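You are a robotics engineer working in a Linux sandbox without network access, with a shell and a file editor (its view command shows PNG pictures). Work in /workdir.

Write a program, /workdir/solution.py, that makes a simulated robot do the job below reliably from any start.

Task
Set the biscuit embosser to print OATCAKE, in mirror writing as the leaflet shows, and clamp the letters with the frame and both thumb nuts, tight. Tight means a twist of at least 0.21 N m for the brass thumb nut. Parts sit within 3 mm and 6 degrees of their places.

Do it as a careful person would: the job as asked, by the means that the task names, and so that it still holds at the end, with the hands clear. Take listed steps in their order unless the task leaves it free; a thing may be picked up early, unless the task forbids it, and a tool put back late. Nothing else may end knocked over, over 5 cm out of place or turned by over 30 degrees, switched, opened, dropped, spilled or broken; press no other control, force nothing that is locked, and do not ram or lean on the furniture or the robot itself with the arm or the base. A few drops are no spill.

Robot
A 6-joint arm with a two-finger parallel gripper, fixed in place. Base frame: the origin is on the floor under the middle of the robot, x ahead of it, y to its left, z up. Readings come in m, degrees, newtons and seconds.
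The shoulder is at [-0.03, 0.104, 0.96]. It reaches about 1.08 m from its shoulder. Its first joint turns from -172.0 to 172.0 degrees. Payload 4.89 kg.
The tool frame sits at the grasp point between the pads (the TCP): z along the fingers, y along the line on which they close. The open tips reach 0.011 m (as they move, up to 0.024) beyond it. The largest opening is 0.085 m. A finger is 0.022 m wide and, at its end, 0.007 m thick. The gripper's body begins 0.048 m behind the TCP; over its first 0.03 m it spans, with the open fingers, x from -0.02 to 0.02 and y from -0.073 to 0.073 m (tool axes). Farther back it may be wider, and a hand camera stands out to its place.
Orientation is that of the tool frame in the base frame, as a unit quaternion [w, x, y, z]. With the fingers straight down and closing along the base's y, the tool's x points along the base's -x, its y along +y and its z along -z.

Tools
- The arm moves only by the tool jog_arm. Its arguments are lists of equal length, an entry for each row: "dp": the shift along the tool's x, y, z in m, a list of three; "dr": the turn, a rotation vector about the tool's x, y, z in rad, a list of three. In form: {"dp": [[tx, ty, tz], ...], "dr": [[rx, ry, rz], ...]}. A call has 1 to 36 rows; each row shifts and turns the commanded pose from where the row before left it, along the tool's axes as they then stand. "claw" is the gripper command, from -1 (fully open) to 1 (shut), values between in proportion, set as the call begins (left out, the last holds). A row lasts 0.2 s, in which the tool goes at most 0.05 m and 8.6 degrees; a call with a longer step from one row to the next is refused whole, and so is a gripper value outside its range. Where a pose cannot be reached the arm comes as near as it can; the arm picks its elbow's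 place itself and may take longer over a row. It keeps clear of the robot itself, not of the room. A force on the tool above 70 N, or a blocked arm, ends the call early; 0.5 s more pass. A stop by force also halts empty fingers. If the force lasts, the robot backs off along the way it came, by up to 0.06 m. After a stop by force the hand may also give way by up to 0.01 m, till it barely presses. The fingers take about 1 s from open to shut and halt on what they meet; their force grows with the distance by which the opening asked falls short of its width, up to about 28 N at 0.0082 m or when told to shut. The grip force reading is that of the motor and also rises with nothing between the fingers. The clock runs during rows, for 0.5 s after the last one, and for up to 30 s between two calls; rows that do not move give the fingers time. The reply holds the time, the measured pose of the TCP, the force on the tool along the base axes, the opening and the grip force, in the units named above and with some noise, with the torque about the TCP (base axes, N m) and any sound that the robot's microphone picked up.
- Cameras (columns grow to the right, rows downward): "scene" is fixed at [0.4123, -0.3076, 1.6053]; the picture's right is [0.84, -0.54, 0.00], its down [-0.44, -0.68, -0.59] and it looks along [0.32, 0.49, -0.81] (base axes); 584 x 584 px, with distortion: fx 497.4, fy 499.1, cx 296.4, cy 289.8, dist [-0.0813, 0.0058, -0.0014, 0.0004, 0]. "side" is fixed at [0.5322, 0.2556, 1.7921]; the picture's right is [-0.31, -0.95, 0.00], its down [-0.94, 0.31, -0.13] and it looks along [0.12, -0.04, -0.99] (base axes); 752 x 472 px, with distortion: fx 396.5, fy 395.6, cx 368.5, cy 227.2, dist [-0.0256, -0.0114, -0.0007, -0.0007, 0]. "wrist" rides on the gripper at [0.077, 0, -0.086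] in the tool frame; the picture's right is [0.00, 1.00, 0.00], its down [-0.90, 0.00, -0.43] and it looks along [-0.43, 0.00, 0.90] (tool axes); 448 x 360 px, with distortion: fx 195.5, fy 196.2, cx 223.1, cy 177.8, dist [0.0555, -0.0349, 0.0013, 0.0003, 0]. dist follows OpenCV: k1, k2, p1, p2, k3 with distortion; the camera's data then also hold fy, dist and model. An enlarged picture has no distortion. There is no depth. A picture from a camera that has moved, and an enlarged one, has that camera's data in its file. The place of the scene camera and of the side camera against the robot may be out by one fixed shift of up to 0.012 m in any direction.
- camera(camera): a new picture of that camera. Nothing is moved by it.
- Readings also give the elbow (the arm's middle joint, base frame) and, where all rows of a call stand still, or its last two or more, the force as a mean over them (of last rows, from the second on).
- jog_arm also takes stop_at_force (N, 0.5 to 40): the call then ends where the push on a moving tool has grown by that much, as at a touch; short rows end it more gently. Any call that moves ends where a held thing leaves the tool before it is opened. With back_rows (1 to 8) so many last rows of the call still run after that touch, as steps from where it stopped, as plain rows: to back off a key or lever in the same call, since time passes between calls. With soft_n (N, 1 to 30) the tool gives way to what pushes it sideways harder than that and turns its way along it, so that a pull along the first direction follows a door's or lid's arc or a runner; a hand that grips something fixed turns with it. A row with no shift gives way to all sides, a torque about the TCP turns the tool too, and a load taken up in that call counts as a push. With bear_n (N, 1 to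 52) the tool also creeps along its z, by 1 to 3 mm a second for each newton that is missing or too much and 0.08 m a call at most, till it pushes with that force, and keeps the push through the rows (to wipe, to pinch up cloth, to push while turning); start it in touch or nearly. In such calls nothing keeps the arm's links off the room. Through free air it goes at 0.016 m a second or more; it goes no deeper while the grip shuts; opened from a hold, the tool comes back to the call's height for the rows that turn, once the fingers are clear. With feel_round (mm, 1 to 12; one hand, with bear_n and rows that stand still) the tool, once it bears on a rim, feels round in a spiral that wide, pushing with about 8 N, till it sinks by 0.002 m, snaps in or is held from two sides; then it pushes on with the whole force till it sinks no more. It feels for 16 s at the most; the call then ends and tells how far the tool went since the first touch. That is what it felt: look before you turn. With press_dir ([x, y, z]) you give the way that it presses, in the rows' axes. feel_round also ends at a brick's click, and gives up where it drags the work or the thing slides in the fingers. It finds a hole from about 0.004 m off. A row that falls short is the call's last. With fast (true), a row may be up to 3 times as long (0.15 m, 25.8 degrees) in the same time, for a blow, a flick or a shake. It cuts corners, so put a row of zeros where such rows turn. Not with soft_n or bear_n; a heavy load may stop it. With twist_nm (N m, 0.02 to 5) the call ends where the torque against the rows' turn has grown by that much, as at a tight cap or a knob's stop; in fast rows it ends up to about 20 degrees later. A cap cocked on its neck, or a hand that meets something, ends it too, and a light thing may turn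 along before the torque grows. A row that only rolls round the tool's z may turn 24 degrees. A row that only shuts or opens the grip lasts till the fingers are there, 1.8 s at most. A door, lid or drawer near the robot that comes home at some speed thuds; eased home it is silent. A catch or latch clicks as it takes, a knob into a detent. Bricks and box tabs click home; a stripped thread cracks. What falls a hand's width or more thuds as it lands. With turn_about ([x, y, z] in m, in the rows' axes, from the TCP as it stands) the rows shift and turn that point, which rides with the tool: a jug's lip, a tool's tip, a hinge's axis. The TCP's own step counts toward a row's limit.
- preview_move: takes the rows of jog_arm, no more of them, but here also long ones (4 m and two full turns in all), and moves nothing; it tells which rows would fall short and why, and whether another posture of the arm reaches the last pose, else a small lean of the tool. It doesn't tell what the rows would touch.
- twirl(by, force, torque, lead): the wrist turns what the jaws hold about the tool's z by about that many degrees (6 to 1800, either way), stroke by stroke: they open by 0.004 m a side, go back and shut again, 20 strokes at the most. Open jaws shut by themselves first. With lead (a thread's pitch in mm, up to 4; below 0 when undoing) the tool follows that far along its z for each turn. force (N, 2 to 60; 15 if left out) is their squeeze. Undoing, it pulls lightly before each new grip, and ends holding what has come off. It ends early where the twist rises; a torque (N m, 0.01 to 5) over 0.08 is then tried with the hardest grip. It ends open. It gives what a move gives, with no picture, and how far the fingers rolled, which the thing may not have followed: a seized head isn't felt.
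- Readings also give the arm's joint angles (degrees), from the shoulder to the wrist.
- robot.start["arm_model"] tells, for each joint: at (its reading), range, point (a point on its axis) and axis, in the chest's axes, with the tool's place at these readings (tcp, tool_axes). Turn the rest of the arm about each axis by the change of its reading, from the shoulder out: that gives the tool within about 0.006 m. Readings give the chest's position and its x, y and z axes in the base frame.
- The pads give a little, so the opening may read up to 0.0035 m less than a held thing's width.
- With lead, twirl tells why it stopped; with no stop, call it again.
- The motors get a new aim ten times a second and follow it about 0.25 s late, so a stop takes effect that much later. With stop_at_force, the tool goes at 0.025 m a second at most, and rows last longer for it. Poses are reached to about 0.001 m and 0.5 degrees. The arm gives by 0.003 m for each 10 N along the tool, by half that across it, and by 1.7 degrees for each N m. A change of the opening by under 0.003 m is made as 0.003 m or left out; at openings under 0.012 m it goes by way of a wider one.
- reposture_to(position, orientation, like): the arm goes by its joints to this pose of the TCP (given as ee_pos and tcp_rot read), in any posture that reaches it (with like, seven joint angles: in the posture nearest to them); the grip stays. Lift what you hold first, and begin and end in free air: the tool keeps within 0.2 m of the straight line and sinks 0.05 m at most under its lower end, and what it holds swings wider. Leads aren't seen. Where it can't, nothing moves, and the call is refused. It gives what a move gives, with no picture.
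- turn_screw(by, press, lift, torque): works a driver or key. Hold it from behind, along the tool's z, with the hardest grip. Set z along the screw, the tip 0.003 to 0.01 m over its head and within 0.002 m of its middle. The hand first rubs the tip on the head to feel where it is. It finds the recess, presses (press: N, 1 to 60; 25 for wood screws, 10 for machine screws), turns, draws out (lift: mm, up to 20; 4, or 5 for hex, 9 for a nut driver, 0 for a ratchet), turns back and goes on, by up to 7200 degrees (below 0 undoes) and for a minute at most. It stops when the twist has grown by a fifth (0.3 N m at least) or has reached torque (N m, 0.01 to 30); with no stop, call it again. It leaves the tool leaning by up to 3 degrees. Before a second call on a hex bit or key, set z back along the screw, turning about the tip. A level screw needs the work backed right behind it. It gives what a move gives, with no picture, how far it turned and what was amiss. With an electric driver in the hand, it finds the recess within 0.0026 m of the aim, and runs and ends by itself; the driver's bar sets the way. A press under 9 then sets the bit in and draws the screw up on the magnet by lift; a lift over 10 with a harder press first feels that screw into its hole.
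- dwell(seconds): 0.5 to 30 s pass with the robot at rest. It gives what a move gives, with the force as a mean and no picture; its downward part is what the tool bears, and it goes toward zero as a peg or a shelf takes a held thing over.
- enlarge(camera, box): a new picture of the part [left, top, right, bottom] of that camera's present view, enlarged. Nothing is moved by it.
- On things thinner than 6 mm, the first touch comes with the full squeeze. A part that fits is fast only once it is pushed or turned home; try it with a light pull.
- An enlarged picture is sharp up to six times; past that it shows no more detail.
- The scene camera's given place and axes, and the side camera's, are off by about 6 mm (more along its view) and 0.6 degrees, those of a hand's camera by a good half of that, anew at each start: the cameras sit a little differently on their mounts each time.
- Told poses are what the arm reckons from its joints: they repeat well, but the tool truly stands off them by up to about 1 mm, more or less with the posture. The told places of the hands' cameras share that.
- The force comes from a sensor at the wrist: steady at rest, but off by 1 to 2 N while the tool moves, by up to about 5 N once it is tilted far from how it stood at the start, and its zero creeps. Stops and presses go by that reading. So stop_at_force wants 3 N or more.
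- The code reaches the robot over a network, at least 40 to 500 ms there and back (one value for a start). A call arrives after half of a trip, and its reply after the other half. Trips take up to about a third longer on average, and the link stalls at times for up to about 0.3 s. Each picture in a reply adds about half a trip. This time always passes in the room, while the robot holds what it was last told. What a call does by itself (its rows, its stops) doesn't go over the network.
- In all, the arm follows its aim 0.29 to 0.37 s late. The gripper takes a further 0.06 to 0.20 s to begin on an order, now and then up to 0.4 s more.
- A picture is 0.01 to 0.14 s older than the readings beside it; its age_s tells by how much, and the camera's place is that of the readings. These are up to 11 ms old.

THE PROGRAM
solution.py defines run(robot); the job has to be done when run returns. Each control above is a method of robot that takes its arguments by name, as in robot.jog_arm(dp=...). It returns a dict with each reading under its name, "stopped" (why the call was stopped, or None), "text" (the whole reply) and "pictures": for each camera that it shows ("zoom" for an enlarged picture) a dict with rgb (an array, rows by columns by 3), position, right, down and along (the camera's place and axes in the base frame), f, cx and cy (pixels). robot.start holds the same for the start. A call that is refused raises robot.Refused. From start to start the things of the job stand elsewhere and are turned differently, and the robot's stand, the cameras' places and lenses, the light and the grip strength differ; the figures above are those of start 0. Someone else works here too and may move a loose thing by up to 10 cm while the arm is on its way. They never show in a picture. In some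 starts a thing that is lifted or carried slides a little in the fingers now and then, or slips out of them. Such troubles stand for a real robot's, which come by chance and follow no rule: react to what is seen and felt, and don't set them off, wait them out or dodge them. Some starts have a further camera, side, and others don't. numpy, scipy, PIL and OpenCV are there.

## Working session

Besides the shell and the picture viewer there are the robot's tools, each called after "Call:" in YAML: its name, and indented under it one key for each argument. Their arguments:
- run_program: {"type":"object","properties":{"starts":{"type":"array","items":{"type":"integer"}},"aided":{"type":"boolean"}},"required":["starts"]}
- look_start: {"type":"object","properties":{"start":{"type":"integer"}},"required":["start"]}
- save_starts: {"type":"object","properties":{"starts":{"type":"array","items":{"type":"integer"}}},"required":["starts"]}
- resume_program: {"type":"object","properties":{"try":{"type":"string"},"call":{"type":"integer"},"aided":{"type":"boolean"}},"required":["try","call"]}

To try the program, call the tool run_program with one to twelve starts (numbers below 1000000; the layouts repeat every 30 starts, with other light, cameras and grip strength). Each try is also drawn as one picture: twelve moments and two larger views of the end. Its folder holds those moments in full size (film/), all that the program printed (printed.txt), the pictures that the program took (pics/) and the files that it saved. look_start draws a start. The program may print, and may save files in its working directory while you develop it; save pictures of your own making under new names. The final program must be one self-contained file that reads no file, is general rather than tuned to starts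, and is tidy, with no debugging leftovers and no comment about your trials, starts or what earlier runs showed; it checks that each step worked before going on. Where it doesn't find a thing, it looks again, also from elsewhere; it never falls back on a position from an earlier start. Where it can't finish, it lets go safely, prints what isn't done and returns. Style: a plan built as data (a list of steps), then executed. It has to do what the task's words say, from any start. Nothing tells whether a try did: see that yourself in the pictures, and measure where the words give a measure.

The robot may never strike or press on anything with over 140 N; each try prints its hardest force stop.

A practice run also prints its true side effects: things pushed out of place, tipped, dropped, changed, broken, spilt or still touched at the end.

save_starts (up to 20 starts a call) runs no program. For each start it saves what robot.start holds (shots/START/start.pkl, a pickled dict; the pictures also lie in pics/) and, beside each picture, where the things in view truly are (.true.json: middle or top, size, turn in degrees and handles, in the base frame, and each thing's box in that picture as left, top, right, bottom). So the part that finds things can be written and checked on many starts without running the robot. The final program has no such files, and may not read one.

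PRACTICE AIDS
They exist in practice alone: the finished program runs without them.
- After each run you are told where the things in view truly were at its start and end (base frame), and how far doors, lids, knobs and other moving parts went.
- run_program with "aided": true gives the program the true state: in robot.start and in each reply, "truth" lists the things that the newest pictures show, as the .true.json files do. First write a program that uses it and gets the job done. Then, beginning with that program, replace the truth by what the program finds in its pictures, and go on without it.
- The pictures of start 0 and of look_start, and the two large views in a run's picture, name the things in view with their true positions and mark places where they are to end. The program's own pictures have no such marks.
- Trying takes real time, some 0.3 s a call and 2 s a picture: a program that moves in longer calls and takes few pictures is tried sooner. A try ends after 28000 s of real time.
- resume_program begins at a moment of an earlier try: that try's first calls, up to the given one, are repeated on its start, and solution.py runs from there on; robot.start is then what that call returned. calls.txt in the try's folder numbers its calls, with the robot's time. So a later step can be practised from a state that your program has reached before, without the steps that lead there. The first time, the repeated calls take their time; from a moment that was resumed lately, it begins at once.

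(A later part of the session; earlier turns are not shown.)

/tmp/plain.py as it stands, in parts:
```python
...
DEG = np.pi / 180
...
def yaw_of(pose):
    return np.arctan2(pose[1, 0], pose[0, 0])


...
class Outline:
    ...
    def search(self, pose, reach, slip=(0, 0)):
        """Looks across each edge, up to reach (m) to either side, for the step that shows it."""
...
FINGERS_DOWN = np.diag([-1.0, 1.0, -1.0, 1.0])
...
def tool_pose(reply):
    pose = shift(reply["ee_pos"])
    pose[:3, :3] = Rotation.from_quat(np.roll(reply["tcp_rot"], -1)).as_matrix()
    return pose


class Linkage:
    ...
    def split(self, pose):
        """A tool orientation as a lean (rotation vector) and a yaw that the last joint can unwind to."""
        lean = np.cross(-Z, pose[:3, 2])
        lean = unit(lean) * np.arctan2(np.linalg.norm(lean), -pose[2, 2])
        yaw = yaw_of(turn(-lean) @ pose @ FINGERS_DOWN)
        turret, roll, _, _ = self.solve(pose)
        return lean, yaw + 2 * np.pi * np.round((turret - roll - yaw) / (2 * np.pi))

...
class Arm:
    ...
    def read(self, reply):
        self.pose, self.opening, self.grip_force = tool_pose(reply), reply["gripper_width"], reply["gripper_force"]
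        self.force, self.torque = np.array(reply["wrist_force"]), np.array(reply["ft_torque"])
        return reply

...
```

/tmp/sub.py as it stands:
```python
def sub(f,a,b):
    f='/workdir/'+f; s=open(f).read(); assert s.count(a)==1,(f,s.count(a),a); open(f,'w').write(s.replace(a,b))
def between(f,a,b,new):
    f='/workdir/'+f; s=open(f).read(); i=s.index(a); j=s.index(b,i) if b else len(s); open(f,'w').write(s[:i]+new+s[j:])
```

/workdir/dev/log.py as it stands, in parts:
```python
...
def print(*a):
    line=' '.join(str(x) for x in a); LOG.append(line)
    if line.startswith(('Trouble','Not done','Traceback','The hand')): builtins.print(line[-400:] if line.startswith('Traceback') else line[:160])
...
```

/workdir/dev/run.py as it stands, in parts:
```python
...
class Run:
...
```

Call:
run_program:
  starts: [35,6,14,37,10,29]

```text
start 35: the program ran to its end; ended at 1422 s after 738 calls; force stops 0; side effects: none; picture: runs/018_start35/film.png
truly, at the start (base frame, m): embosser bed middle [0.865, 0.15, 0.774], turned -90.0 degrees; letter o block middle [0.925, 0.268, 0.766], turned 3.0 degrees; letter a block middle [0.848, -0.176, 0.766], turned -59.0 degrees; letter t block middle [0.807, 0.319, 0.765], turned -58.0 degrees; letter c block middle [0.95, 0.063, 0.766], turned -147.0 degrees; letter a block middle [0.784, -0.165, 0.766], turned -122.0 degrees; letter k block middle [0.64, 0.259, 0.755], turned 1.0 degrees; letter e block middle [0.911, -0.209, 0.766], turned 131.0 degrees; clamp frame middle [0.725, 0.15, 0.767], turned -90.0 degrees; brass thumb nut middle [0.722, 0.501, 0.758], turned -61.0 degrees; brass thumb nut middle [0.696, -0.093, 0.758], turned -114.0 degrees; letter l block middle [0.815, -0.05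, 0.766], turned -81.0 degrees
truly, at the end (base frame, m): embosser bed middle [0.864, 0.15, 0.774], turned -90.0 degrees; letter o block middle [0.865, 0.071, 0.778], turned 90.0 degrees; letter a block middle [0.865, 0.098, 0.777], turned -90.0 degrees; letter t block middle [0.865, 0.124, 0.777], turned -90.0 degrees; letter c block middle [0.865, 0.149, 0.778], turned -90.0 degrees; letter a block middle [0.865, 0.175, 0.777], turned -90.0 degrees; letter k block middle [0.864, 0.201, 0.777], turned -90.0 degrees; letter e block middle [0.864, 0.227, 0.778], turned -90.0 degrees; clamp frame middle [0.865, 0.15, 0.775], turned -90.0 degrees; brass thumb nut middle [0.864, 0.262, 0.786], turned -177.0 degrees; brass thumb nut middle [0.865, 0.038, 0.786], turned 131.0 degrees; blue prep board middle [0.835, 0.15, 0.752], turned -90.0 degrees; letter r block middle [0.905, 0.42, 0.766], turned -94.0 degrees; letter l block middle [0.815, -0.05, 0.766], turned -81.0 degrees; embosser leaflet middle [1.108, 0.15, 0.873], turned -90.0 degrees
truly, parts that move: ticket lever turns from 0 (shut) to 55 (open) degrees: -0 at the start, -0 to -0 on the way, -0 at the end; counter bell button slides from 0 (shut) to 4 (open) mm: -0 at the start, -0 to -0 on the way, -0 at the end; next customer button slides from 0 (shut) to 4 (open) mm: -0 at the start, -0 to -0 on the way, -0 at the end
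Trouble at 'run the left nut down': a nut does not run down its stud
Trouble at 'run the left nut down': a nut does not run down its stud
Trouble at 'run the left nut down': a nut does not run down its stud
Trouble at 'run the left nut down': a nut does not run down its stud
Trouble at 'run the left nut down': a nut does not run down its stud
Not done: run the left nut down
Not done: turn the left nut to 0.1 N m
Not done: turn the right nut to 0.2 N m
Not done: turn the left nut to 0.33 N m
Not done: turn the right nut to 0.33 N m
Not done: check the result

start 6: the program ran to its end; ended at 1086 s after 672 calls; force stops 0; side effects: none; picture: runs/018_start6/film.png
truly, at the start (base frame, m): embosser bed middle [0.801, 0.175, 0.774], turned -89.0 degrees; letter o block middle [0.874, 0.294, 0.766], turned -57.0 degrees; letter a block middle [0.774, -0.166, 0.766], turned 112.0 degrees; letter t block middle [0.88, 0.46, 0.765], turned 111.0 degrees; letter c block middle [0.871, 0.12, 0.766], turned -3.0 degrees; letter a block middle [0.655, -0.029, 0.766], turned 23.0 degrees; letter k block middle [0.543, 0.216, 0.755], turned 100.0 degrees; letter e block middle [0.693, -0.161, 0.766], turned -65.0 degrees; clamp frame middle [0.625, 0.2, 0.767], turned -90.0 degrees; brass thumb nut middle [0.53, 0.311, 0.748], turned -19.0 degrees; brass thumb nut middle [0.57, -0.073, 0.758], turned -147.0 degrees; letter l block middle [0.715, 0.0, 0.766], turned -81.0 degrees; raspberry pot middle [0.525, -0.477, 0.763], turned -90.0 degrees; plum pot middle [0.6, -0.477, 0.763], turned -90.0 degrees; gooseberry pot middle [0.45, -0.477, 0.763], turned -90.0 degrees; apricot pot middle [0.675, -0.477, 0.763], turned -90.0 degrees
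truly, at the end (base frame, m): embosser bed middle [0.801, 0.175, 0.774], turned -89.0 degrees; letter o block middle [0.802, 0.097, 0.777], turned -89.0 degrees; letter a block middle [0.801, 0.2, 0.777], turned -90.0 degrees; letter t block middle [0.801, 0.149, 0.777], turned -89.0 degrees; letter c block middle [0.801, 0.175, 0.777], turned -89.0 degrees; letter a block middle [0.802, 0.123, 0.777], turned -89.0 degrees; letter k block middle [0.8, 0.226, 0.777], turned -89.0 degrees; letter e block middle [0.8, 0.253, 0.777], turned -89.0 degrees; clamp frame middle [0.801, 0.175, 0.775], turned -89.0 degrees; brass thumb nut middle [0.803, 0.063, 0.786], turned -4.0 degrees; brass thumb nut middle [0.8, 0.287, 0.786], turned 114.0 degrees; letter l block middle [0.715, 0.0, 0.766], turned -81.0 degrees; blue prep board middle [0.735, 0.2, 0.752], turned -90.0 degrees; embosser leaflet middle [1.008, 0.2, 0.873], turned -90.0 degrees
truly, parts that move: ticket lever turns from 0 (shut) to 55 (open) degrees: -0 at the start, -0 to -0 on the way, -0 at the end; counter bell button slides from 0 (shut) to 4 (open) mm: -0 at the start, -0 to -0 on the way, -0 at the end; next customer button slides from 0 (shut) to 4 (open) mm: -0 at the start, -0 to -0 on the way, -0 at the end
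Trouble at 'set letter 4, C': the arm was stopped on its way (stopped in row 5: the held thing left the tool; the commanded pose is now the measured one)

start 14: the program ran to its end; ended at 1184 s after 700 calls; force stops 0; side effects: none; picture: runs/018_start14/film.png
truly, at the start (base frame, m): embosser bed middle [0.947, 0.213, 0.774], turned -83.0 degrees; letter o block middle [0.91, 0.396, 0.766], turned 102.0 degrees; letter a block middle [0.898, -0.01, 0.766], turned 175.0 degrees; letter t block middle [0.85, 0.529, 0.765], turned 27.0 degrees; letter c block middle [0.854, 0.138, 0.766], turned -74.0 degrees; letter a block middle [0.679, -0.073, 0.766], turned -100.0 degrees; letter k block middle [0.652, 0.167, 0.761], turned -54.0 degrees; letter e block middle [0.858, -0.101, 0.766], turned 154.0 degrees; clamp frame middle [0.725, 0.25, 0.767], turned -90.0 degrees; brass thumb nut middle [0.657, 0.423, 0.753], turned -105.0 degrees; brass thumb nut middle [0.657, 0.004, 0.753], turned -36.0 degrees
truly, at the end (base frame, m): embosser bed middle [0.919, 0.205, 0.774], turned -80.0 degrees; letter o block middle [0.933, 0.128, 0.777], turned 100.0 degrees; letter a block middle [0.928, 0.154, 0.777], turned -80.0 degrees; letter t block middle [0.923, 0.18, 0.777], turned -79.0 degrees; letter c block middle [0.919, 0.205, 0.777], turned -80.0 degrees; letter a block middle [0.914, 0.23, 0.777], turned -80.0 degrees; letter k block middle [0.909, 0.256, 0.777], turned -79.0 degrees; letter e block middle [0.905, 0.282, 0.777], turned -80.0 degrees; clamp frame middle [0.918, 0.206, 0.775], turned -80.0 degrees; brass thumb nut middle [0.899, 0.315, 0.786], turned -100.0 degrees; brass thumb nut middle [0.939, 0.095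, 0.786], turned -152.0 degrees; letter l block middle [0.815, 0.05, 0.766], turned -81.0 degrees; blue prep board middle [0.835, 0.25, 0.752], turned -90.0 degrees; embosser leaflet middle [1.108, 0.25, 0.873], turned -90.0 degrees
truly, parts that move: counter bell button slides from 0 (shut) to 4 (open) mm: -0 at the start, -0 to -0 on the way, -0 at the end; next customer button slides from 0 (shut) to 4 (open) mm: -0 at the start, -0 to -0 on the way, -0 at the end
Trouble at 'put the right nut on its stud': the arm was stopped on its way (stopped in row 10: the held thing left the tool; the commanded pose is now the measu

start 37: the program ran to its end; ended at 1330 s after 678 calls; force stops 0; side effects: none; picture: runs/018_start37/film.png
truly, at the start (base frame, m): embosser bed middle [0.844, 0.179, 0.774], turned 73.0 degrees; letter o block middle [0.958, 0.172, 0.766], turned 127.0 degrees; letter a block middle [0.977, -0.084, 0.766], turned 100.0 degrees; letter t block middle [0.807, 0.408, 0.765], turned 80.0 degrees; letter c block middle [0.964, -0.019, 0.766], turned 119.0 degrees; letter a block middle [0.63, -0.002, 0.756], turned 52.0 degrees; letter k block middle [0.634, 0.466, 0.751], turned -125.0 degrees; letter e block middle [0.956, -0.143, 0.766], turned 107.0 degrees; clamp frame middle [0.725, 0.2, 0.767], turned -90.0 degrees; brass thumb nut middle [0.695, 0.535, 0.758], turned -147.0 degrees; brass thumb nut middle [0.773, -0.09, 0.758], turned -19.0 degrees; letter l block middle [0.815, 0.0, 0.766], turned -81.0 degrees; blue prep board middle [0.835, 0.2, 0.752], turned -90.0 degrees
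truly, at the end (base frame, m): embosser bed middle [0.843, 0.179, 0.774], turned 72.0 degrees; letter o block middle [0.82, 0.105, 0.777], turned 73.0 degrees; letter a block middle [0.851, 0.203, 0.777], turned -108.0 degrees; letter t block middle [0.835, 0.154, 0.777], turned -108.0 degrees; letter c block middle [0.843, 0.179, 0.777], turned -108.0 degrees; letter a block middle [0.828, 0.13, 0.777], turned -108.0 degrees; letter k block middle [0.858, 0.228, 0.777], turned -108.0 degrees; letter e block middle [0.866, 0.253, 0.777], turned -108.0 degrees; clamp frame middle [0.843, 0.18, 0.775], turned -108.0 degrees; brass thumb nut middle [0.877, 0.286, 0.786], turned 168.0 degrees; brass thumb nut middle [0.809, 0.072, 0.786], turned -144.0 degrees; letter l block middle [0.815, 0.0, 0.766], turned -81.0 degrees; blue prep board middle [0.835, 0.2, 0.752], turned -90.0 degrees; embosser leaflet middle [1.11, 0.212, 0.873], turned -90.0 degrees
truly, parts that move: ticket lever turns from 0 (shut) to 55 (open) degrees: -0 at the start, -0 to -0 on the way, -0 at the end; counter bell button slides from 0 (shut) to 4 (open) mm: -0 at the start, -0 to -0 on the way, -0 at the end; next customer button slides from 0 (shut) to 4 (open) mm: -0 at the start, -0 to -0 on the way, -0 at the end

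start 10: the program ran to its end; ended at 1152 s after 667 calls; force stops 0; side effects: none; picture: runs/018_start10/film.png
truly, at the start (base frame, m): embosser bed middle [0.815, 0.15, 0.774], turned -90.0 degrees; letter o block middle [0.925, 0.231, 0.766], turned -47.0 degrees; letter a block middle [0.751, 0.009, 0.766], turned 22.0 degrees; letter t block middle [0.863, 0.469, 0.765], turned 30.0 degrees; letter c block middle [0.883, 0.169, 0.766], turned -6.0 degrees; letter a block middle [0.711, -0.123, 0.766], turned -69.0 degrees; letter k block middle [0.572, 0.463, 0.751], turned 168.0 degrees; letter e block middle [0.939, -0.147, 0.766], turned 7.0 degrees; clamp frame middle [0.675, 0.15, 0.767], turned -90.0 degrees; brass thumb nut middle [0.599, 0.153, 0.754], turned 105.0 degrees; brass thumb nut middle [0.585, 0.006, 0.748], turned 55.0 degrees
truly, at the end (base frame, m): embosser bed middle [0.815, 0.15, 0.774], turned -90.0 degrees; letter o block middle [0.815, 0.072, 0.777], turned -90.0 degrees; letter a block middle [0.814, 0.098, 0.777], turned -90.0 degrees; letter t block middle [0.814, 0.124, 0.777], turned -90.0 degrees; letter c block middle [0.814, 0.15, 0.777], turned -90.0 degrees; letter a block middle [0.814, 0.176, 0.777], turned -90.0 degrees; letter k block middle [0.814, 0.202, 0.777], turned -90.0 degrees; letter e block middle [0.814, 0.228, 0.777], turned -90.0 degrees; clamp frame middle [0.814, 0.151, 0.775], turned -90.0 degrees; brass thumb nut middle [0.814, 0.262, 0.786], turned 95.0 degrees; brass thumb nut middle [0.815, 0.038, 0.786], turned -72.0 degrees; letter l block middle [0.765, -0.05, 0.766], turned -81.0 degrees; blue prep board middle [0.785, 0.15, 0.752], turned -90.0 degrees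; embosser leaflet middle [1.059, 0.151, 0.873], turned -90.0 degrees
truly, parts that move: ticket lever turns from 0 (shut) to 55 (open) degrees: -0 at the start, -0 to -0 on the way, -0 at the end; counter bell button slides from 0 (shut) to 4 (open) mm: -0 at the start, -0 to -0 on the way, -0 at the end

start 29: the program ran to its end; ended at 1119 s after 617 calls; force stops 0; side effects: none; picture: runs/018_start29/film.png
truly, at the start (base frame, m): embosser bed middle [0.815, 0.15, 0.774], turned -90.0 degrees; letter o block middle [0.928, 0.147, 0.766], turned -141.0 degrees; letter a block middle [0.947, -0.146, 0.766], turned 131.0 degrees; letter t block middle [0.843, 0.482, 0.765], turned -161.0 degrees; letter c block middle [0.82, -0.039, 0.766], turned 143.0 degrees; letter a block middle [0.579, -0.087, 0.756], turned -164.0 degrees; letter k block middle [0.677, 0.401, 0.765], turned -48.0 degrees; letter e block middle [0.892, -0.167, 0.766], turned -176.0 degrees; clamp frame middle [0.675, 0.15, 0.767], turned -90.0 degrees; brass thumb nut middle [0.606, 0.347, 0.752], turned 148.0 degrees; brass thumb nut middle [0.576, 0.004, 0.748], turned 102.0 degrees; letter l block middle [0.765, -0.05, 0.766], turned -81.0 degrees; blue prep board middle [0.785, 0.15, 0.752], turned -90.0 degrees
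truly, at the end (base frame, m): embosser bed middle [0.814, 0.15, 0.774], turned -90.0 degrees; letter o block middle [0.814, 0.072, 0.777], turned -90.0 degrees; letter a block middle [0.814, 0.097, 0.777], turned -90.0 degrees; letter t block middle [0.814, 0.123, 0.777], turned -90.0 degrees; letter c block middle [0.814, 0.15, 0.777], turned -90.0 degrees; letter a block middle [0.814, 0.175, 0.777], turned -90.0 degrees; letter k block middle [0.814, 0.202, 0.777], turned -90.0 degrees; letter e block middle [0.814, 0.227, 0.777], turned -90.0 degrees; clamp frame middle [0.813, 0.15, 0.775], turned -90.0 degrees; brass thumb nut middle [0.814, 0.262, 0.786], turned 161.0 degrees; brass thumb nut middle [0.815, 0.038, 0.786], turned -20.0 degrees; letter l block middle [0.765, -0.05, 0.766], turned -81.0 degrees; blue prep board middle [0.785, 0.15, 0.752], turned -90.0 degrees; embosser leaflet middle [1.058, 0.15, 0.873], turned -90.0 degrees
truly, parts that move: counter bell button slides from 0 (shut) to 4 (open) mm: -0 at the start, -0 to -0 on the way, -0 at the end; next customer button slides from 0 (shut) to 4 (open) mm: -0 at the start, -0 to -0 on the way, -0 at the end
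```

```bash
cd /workdir; awk '/put_nut -1/{p=1} p' runs/018_start35/log.txt | head -42 | cut -c1-180; grep -h "height" runs/018_start{6,14,37,10,29}/log.txt | awk '{printf "%s ",$NF} END{print ""}'
```

```text
#355 t698 v87 put_nut -1
#355 t698 v87 pick nut grip(c0.0 w29) 0.045
       fit68 nut v [87] [ 0.77  0.77  0.   -0.   -0.   28.86] 0.98
#364 t717 v89   hold change [ 0.52  0.27  0.07  0.01 -0.02 -0.  ] total [ 0.45  0.23  0.04  0.01 -0.02 -0.  ] v 88 [0.96]
       fit69 assembly v [89, 90] [0.23 0.04 0.   0.   0.   0.12] 0.67
       fit70 stud v [89] [-0.27  0.16  0.   -0.    0.   -0.  ] 0.88
#366 t717 v91 lower 0.013 0.004 0
     #370 {'dp': 10, 'stop_at_force': 6} p [865.5 262.1 812.7] F [0.2, 1.2, 0.3] T [0.0, 0.03, 0.02] w 0.0299 stopped in row 10: the force on the tool changed by as much as was ask
#370 t727 v91   lowered True [-0.82 -0.03  0.13  0.    0.15  0.13]
#372 t731 v91 run_down -1
#372 t731 v91 measure_nut nut
       fit71 assembly v [91, 92] [ 0.33 -0.66  0.   -0.    0.   -0.25] 0.76
       fit72 nut v [91] [ 0.28  0.53  4.43 -0.    0.   -0.38] 0.95
       fit73 nut v [91] [ 0.28  0.53  1.44 -0.    0.   -0.34] 0.95
       fit74 nut v [91] [ 0.28  0.52 -1.56 -0.    0.   -0.28] 0.96
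#375 t733 v93   height 8.64
     #378 {'dp': 4, 'claw': 0.44, 'bear_n': 4} p [865.5 262.5 810.5] F [3.1, 2.1, 3.2] T [-0.1, 0.06, 0.03] w 0.0281 None
     #381 {'dp': 4, 'claw': 0.44, 'bear_n': 4} p [864.8 261.5 807.7] F [-0.6, 0.9, 3.4] T [-0.02, 0.07, 0.08] w 0.0276 None
     #384 {'dp': 4, 'claw': 0.44, 'bear_n': 4} p [865.  261.4 807.5] F [-1.1, 0.1, 2.8] T [-0.04, -0.04, 0.02] w 0.0276 None
#434 t873 v93 measure_nut nut
       fit75 assembly v [93, 94] [-0.01 -0.09  0.   -0.    0.    0.13] 0.81
       fit76 nut v [93] [ 0.13  0.16  2.81  0.    0.   13.28] 0.92
       fit77 nut v [93] [ 0.13  0.16 -0.18  0.    0.   13.28] 0.92
       fit78 nut v [93] [ 0.13  0.16 -3.18  0.    0.   13.26] 0.93
#437 t875 v95   height 3.20
     #452 {'dp': 4, 'claw': 0.44, 'twist_nm': 0.13} p [865.1 262.2 811.1] F [-0.3, 0.4, -0.1] T [-0.02, -0.04, -0.07] w 0.0276 stopped in row 4: the torque grew by the amount asked
#454 t916 v95 measure_nut nut
       fit79 assembly v [95, 96] [-0.23  0.05  0.    0.    0.   -0.02] 0.71
       fit80 nut v [95] [-0.11 -0.03  3.21 -0.    0.   -2.11] 0.93
       fit81 nut v [95] [-0.11 -0.03  0.22 -0.    0.   -2.05] 0.94
       fit82 nut v [95] [-0.15 -0.07 -2.67 -0.    0.   27.73] 0.93
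#457 t918 v97   height 2.24
     #462 {'dp': 4, 'claw': 0.44, 'twist_nm': 0.13} p [864.8 261.7 810.2] F [-0.2, 0.4, -0.2] T [-0.06, 0.0, -0.09] w 0.0276 stopped in row 4: the torque grew by the amount asked; 
#464 t935 v97 measure_nut nut
       fit83 assembly v [97, 98] [ 0.04 -0.19  0.   -0.    0.    0.  ] 0.72
       fit84 nut v [97] [-0.04 -0.03  3.02 -0.    0.   -4.85] 0.95
       fit85 nut v [97] [-0.03 -0.03  0.01 -0.    0.   25.15] 0.95
       fit86 nut v [97] [-0.04 -0.03 -2.97 -0.    0.   -4.83] 0.95
#467 t936 v99   height 2.05
     #470 {'dp': 4, 'claw': 0.44, 'twist_nm': 0.13} p [864.8 262.1 811.3] F [-0.5, 0.1, 0.2] T [0.02, -0.08, 0.06] w 0.0283 stopped in row 3: the torque grew by the amount asked; t
#472 t948 v99 measure_nut nut
       fit87 assembly v [99, 100] [ 0.01 -0.08  0.    0.    0.    0.03] 0.70
8.19 3.27 1.09 8.38 3.24 0.92 0.81 0.76 0.36 0.59 8.24 3.07 0.94 8.10 2.79 1.07 0.95 0.99 0.55 0.77 7.90 3.65 1.27 7.85 3.55 1.15 1.19 1.47 0.05 0.70 8.48 3.81 1.17 8.41 3.97 0.98 0.92 1.31 0.60 0.92 7.80 2.86 0.81 7.93 2.80 1.08 1.04 1.27 0.53 0.63 
```

```bash
cd /workdir; cat > dev/tq.py <<'EOF'
from run import *
import re
R=Run(sys.argv[1]); L=open(R.dir+'/log.txt').read().split('\n')
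marks=[(int(l.split()[0][1:]),l) for l in L if ' tighten ' in l or 'check_result' in l]
for (a,l),(b,_) in zip(marks,marks[1:]):
    print(l); out=[]
    for n in range(a,b):
        c=R.D['calls'][n]
        if c['name']!='jog_arm': continue
        kw=c['kw']; roll=sum(r[2] for r in kw['dr'])/DEG; yaw=yaw_of(tool_pose(c)@FINGERS_DOWN)/DEG
        tag='G' if 'twist_nm' in kw else 'o' if 'claw' in kw else '+' if abs(roll-3)<0.1 else 'z' if abs(roll)<1e-6 and len(kw['dr'])==2 else '.'
        if tag in 'G+z': out.append(('\n  ' if tag=='z' and not (out and out[-1].strip()[0]=='z') else '')+'%s%s%.2f'%(tag+('!' if c['stopped'] else ''),'' if tag=='z' else '%.0f:'%yaw,c['ft_torque'][2]))
    print(' '.join(out))
EOF
cd dev; python3 tq.py 018_start10; python3 tq.py 018_start37
```

```text
#554 t979 v115 tighten -1 0.1

  z0.02 z0.01 G!69:-0.09 +67:0.04 +64:0.07 
  z0.00 z-0.01 G!106:-0.10 +103:0.07 +101:0.07 +98:0.05 +94:0.08 +92:0.07 +89:0.08 +86:0.07 +83:0.09 +79:0.10
#580 t1020 v117 tighten 1 0.2

  z-0.01 z0.00 G!100:-0.08 +97:0.06 +94:0.07 +91:0.04 +88:0.08 +85:0.06 +82:0.06 +79:0.08 +76:0.09 +73:0.08 +70:0.09 +67:0.07 +64:0.08 +61:0.08 
  z0.01 z0.00 G!106:-0.11 +103:0.10 +100:0.08 +98:0.06 +94:0.08 +92:0.08 +89:0.12 +86:0.08 +83:0.13 +80:0.14 +77:0.13 +74:0.16 +71:0.17 +68:0.18 +65:0.14 +62:0.18 
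  z0.01 z0.01 G!107:-0.22 +105:0.18 +102:0.23
#630 t1095 v119 tighten -1 0.33

  z-0.01 z0.00 G!117:0.09 +115:0.34
#641 t1110 v121 tighten 1 0.33

  z0.00 z0.00 G!116:-0.25 +114:0.08 +111:0.01 +108:-0.08 +105:0.11 +103:0.20 +99:0.21 +97:0.28 +93:0.26 +91:0.31 +88:0.29 +85:0.38
#520 t1043 v108 tighten -1 0.1

  z0.03 z0.02 G46:0.06 
  z0.01 z0.01 G46:0.04 
  z0.01 z0.02 G46:0.03 
  z0.02 z0.02 G46:0.03 
  z-0.01 z-0.01 G!74:0.00 +71:0.03 +68:0.03 +65:0.05 +62:0.04 +59:0.03 +56:0.07 +53:0.03 +50:0.04 +47:0.04 +44:0.05 
  z0.01 z0.01 G46:0.06 
  z0.01 z0.01 G!69:-0.05 +66:0.09 +63:0.10 +60:0.10 +57:0.12
#569 t1140 v110 tighten 1 0.2

  z0.01 z0.01 G46:0.07 
  z0.02 z0.03 G46:0.06 
  z0.02 z0.03 G46:0.09 
  z0.01 z0.01 G!77:-0.03 +74:0.06 +71:0.07 +68:0.06 +65:0.07 +62:0.07 +59:0.07 +56:0.07 +53:0.10 +50:0.06 +47:0.06 +44:0.07 
  z0.02 z0.01 G!90:-0.05 +87:0.09 +84:0.10 +81:0.07 +78:0.09 +75:0.08 +72:0.08 +69:0.08 +66:0.09 +63:0.11 +60:0.09 +57:0.11 +54:0.10 +51:0.10 +48:0.10 +45:0.11 
  z0.01 z0.01 G!89:-0.11 +86:0.12 +83:0.11 +80:0.14 +77:0.11 +74:0.12 +71:0.15 +68:0.15 +65:0.14 +62:0.21 +59:0.23
#637 t1261 v112 tighten -1 0.33

  z0.01 z0.01 G!99:0.15 +97:0.41
#648 t1278 v114 tighten 1 0.33

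  z0.03 z0.02 G!100:0.17 +98:0.16 +94:0.16 +91:0.22 +89:0.17 +86:0.23 +82:0.22 +80:0.23 +76:0.26 +74:0.23 +70:0.26 +68:0.29 +65:0.28 +62:0.34 +59:0.27 +56:0.38
```

```bash
cd /workdir; tail -22 runs/018_start10/log.txt | head -12 | cut -c1-170; grep -h height runs/018_start35/log.txt | awk '{printf "%s ",$NF} END{print ""}'; cd dev; python3 - <<'EOF'
from run import *
R=Run('018_start10')
for n in range(655,664):
    c=R.D['calls'][n]; print(n+1,c['name'],{k:(len(v) if k=='dp' else v) for k,v in c['kw'].items() if k!='dr'},c['ft_torque'])
import re,collections
for r in glob.glob('/workdir/runs/018_*'):
    R=Run(r.split('/')[-1]); print(r[-8:],[(n+1,l) for n,c in enumerate(R.D['calls']) for l in c['text'].split('\n') if re.search('sound|heard|thud|click|crack',l)])
EOF
cat > /workdir/solution.py <<'EOF'
import numpy as np
def run(robot):
    out=[]
    for i in range(50):
        r=robot.jog_arm(dp=[[0,0,0]]*3,dr=[[0,0,np.radians(1.5)],[0,0,0],[0,0,0]])
        q=r['tcp_rot']; yaw=np.degrees(2*np.arctan2(-q[1],q[2]))
        s=[l for l in r['text'].split('\n') if 'sound' in l or 'hear' in l]
        out.append('%.0f:%.2f/%.1f%s'%(yaw,r['ft_torque'][2],r['gripper_width']*1e3,s or ''))
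        if i==14:
            robot.jog_arm(dp=[[0,0,0]],dr=[[0,0,0]],claw=0.15)
            robot.jog_arm(dp=[[0,0,0]]*3,dr=[[0,0,np.radians(-17)]]*3)
            robot.jog_arm(dp=[[0,0,0]],dr=[[0,0,0]],claw=1); out.append('|')
    print(' '.join(out))
EOF
```

```text
#641 t1110 v121 tighten 1 0.33
#641 t1110 v121 measure_nut nut
       fit100 assembly v [121, 122] [-1.19  0.21  0.   -0.   -0.   -0.13] 0.62
       fit101 nut v [121] [ 0.71  0.81  2.62 -0.   -0.   24.19] 0.95
       fit102 nut v [121] [ 0.69  0.81 -0.4  -0.   -0.   -5.9 ] 0.95
       fit103 nut v [121] [ 0.69  0.81 -3.4  -0.   -0.   -5.86] 0.96
#644 t1113 v123   height 0.92
     #649 {'dp': 11, 'claw': 1.0, 'twist_nm': 0.09} p [815.6  38.2 811. ] F [0.2, 0.3, 0.1] T [0.11, 0.0, -0.25] w 0.0296 stopped in row 3: the torque grew by the amount 
#662 t1140 v123   twist [ 0.09 -0.08  0.  ]
#662 t1140 v123 check_result
       fit104 assembly v [123, 124] [ 0.94 -0.13  0.   -0.   -0.    0.05] 0.70
       fit105 frame v [123, 124] [-0.42 -0.2   0.    0.    0.   -0.01] 0.96
8.18 3.61 1.42 0.81 8.64 3.20 2.24 2.05 1.84 0.65 1.96 2.18 2.14 2.03 1.84 0.88 1.99 1.90 1.75 1.83 1.95 0.66 1.58 2.00 1.89 1.91 1.88 0.77 1.78 1.53 1.53 1.55 1.56 
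656 jog_arm {'dp': 3} [0.11, 0.07, 0.28]
657 jog_arm {'dp': 3} [0.04, 0.05, 0.26]
658 jog_arm {'dp': 3} [0.05, -0.05, 0.31]
659 jog_arm {'dp': 3} [0.03, 0.04, 0.29]
660 jog_arm {'dp': 3} [-0.04, 0.06, 0.38]
661 jog_arm {'dp': 3, 'claw': 0.15294117647058836} [0.08, -0.07, 0.0]
662 jog_arm {'dp': 1} [0.09, -0.08, 0.0]
663 jog_arm {'dp': 9, 'claw': -1.0} [0.19, 0.05, 0.03]
664 enlarge {'camera': 'wrist', 'box': [81, 4, 322, 197]} None
_start29 []
_start10 []
8_start6 []
_start37 []
_start35 []
_start14 []
```

```bash
cd /workdir; ls; cat build.sh; wc -l src/*; cat solution.py | head -60; ls /tmp/sub.py; ls runs | tail -20
```

```text
__pycache__
build.sh
dev
pics
runs
shots
solution.py
src
start0
#!/bin/bash
# usage: build.sh [extra files]; concatenates the sources into solution.py
cd /workdir
if [ $# -eq 0 ]; then cat src/p[0-9]*.py > solution.py; else cat src/p[0-9]*.py "$@" > solution.py; fi
python3 -m py_compile solution.py && wc -l solution.py
   94 src/p0_head.py
  194 src/p1_shapes.py
  247 src/p2_vision.py
  147 src/p3_arm.py
  149 src/p4_find.py
  148 src/p5_bench.py
  258 src/p6_eyes.py
  246 src/p7_hands.py
  277 src/p8_job.py
   47 src/p9_plan.py
 1807 total
import numpy as np
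def run(robot):
    out=[]
    for i in range(50):
        r=robot.jog_arm(dp=[[0,0,0]]*3,dr=[[0,0,np.radians(1.5)],[0,0,0],[0,0,0]])
        q=r['tcp_rot']; yaw=np.degrees(2*np.arctan2(-q[1],q[2]))
        s=[l for l in r['text'].split('\n') if 'sound' in l or 'hear' in l]
        out.append('%.0f:%.2f/%.1f%s'%(yaw,r['ft_torque'][2],r['gripper_width']*1e3,s or ''))
        if i==14:
            robot.jog_arm(dp=[[0,0,0]],dr=[[0,0,0]],claw=0.15)
            robot.jog_arm(dp=[[0,0,0]]*3,dr=[[0,0,np.radians(-17)]]*3)
            robot.jog_arm(dp=[[0,0,0]],dr=[[0,0,0]],claw=1); out.append('|')
    print(' '.join(out))
/tmp/sub.py
014_start35
014_start37
014_start38
014_start39
014_start41
014_start42
014_start43
014_start45
015_start1
016_start14
016_start35
016_start37
016_start6
017_start37
018_start10
018_start14
018_start29
018_start35
018_start37
018_start6
```

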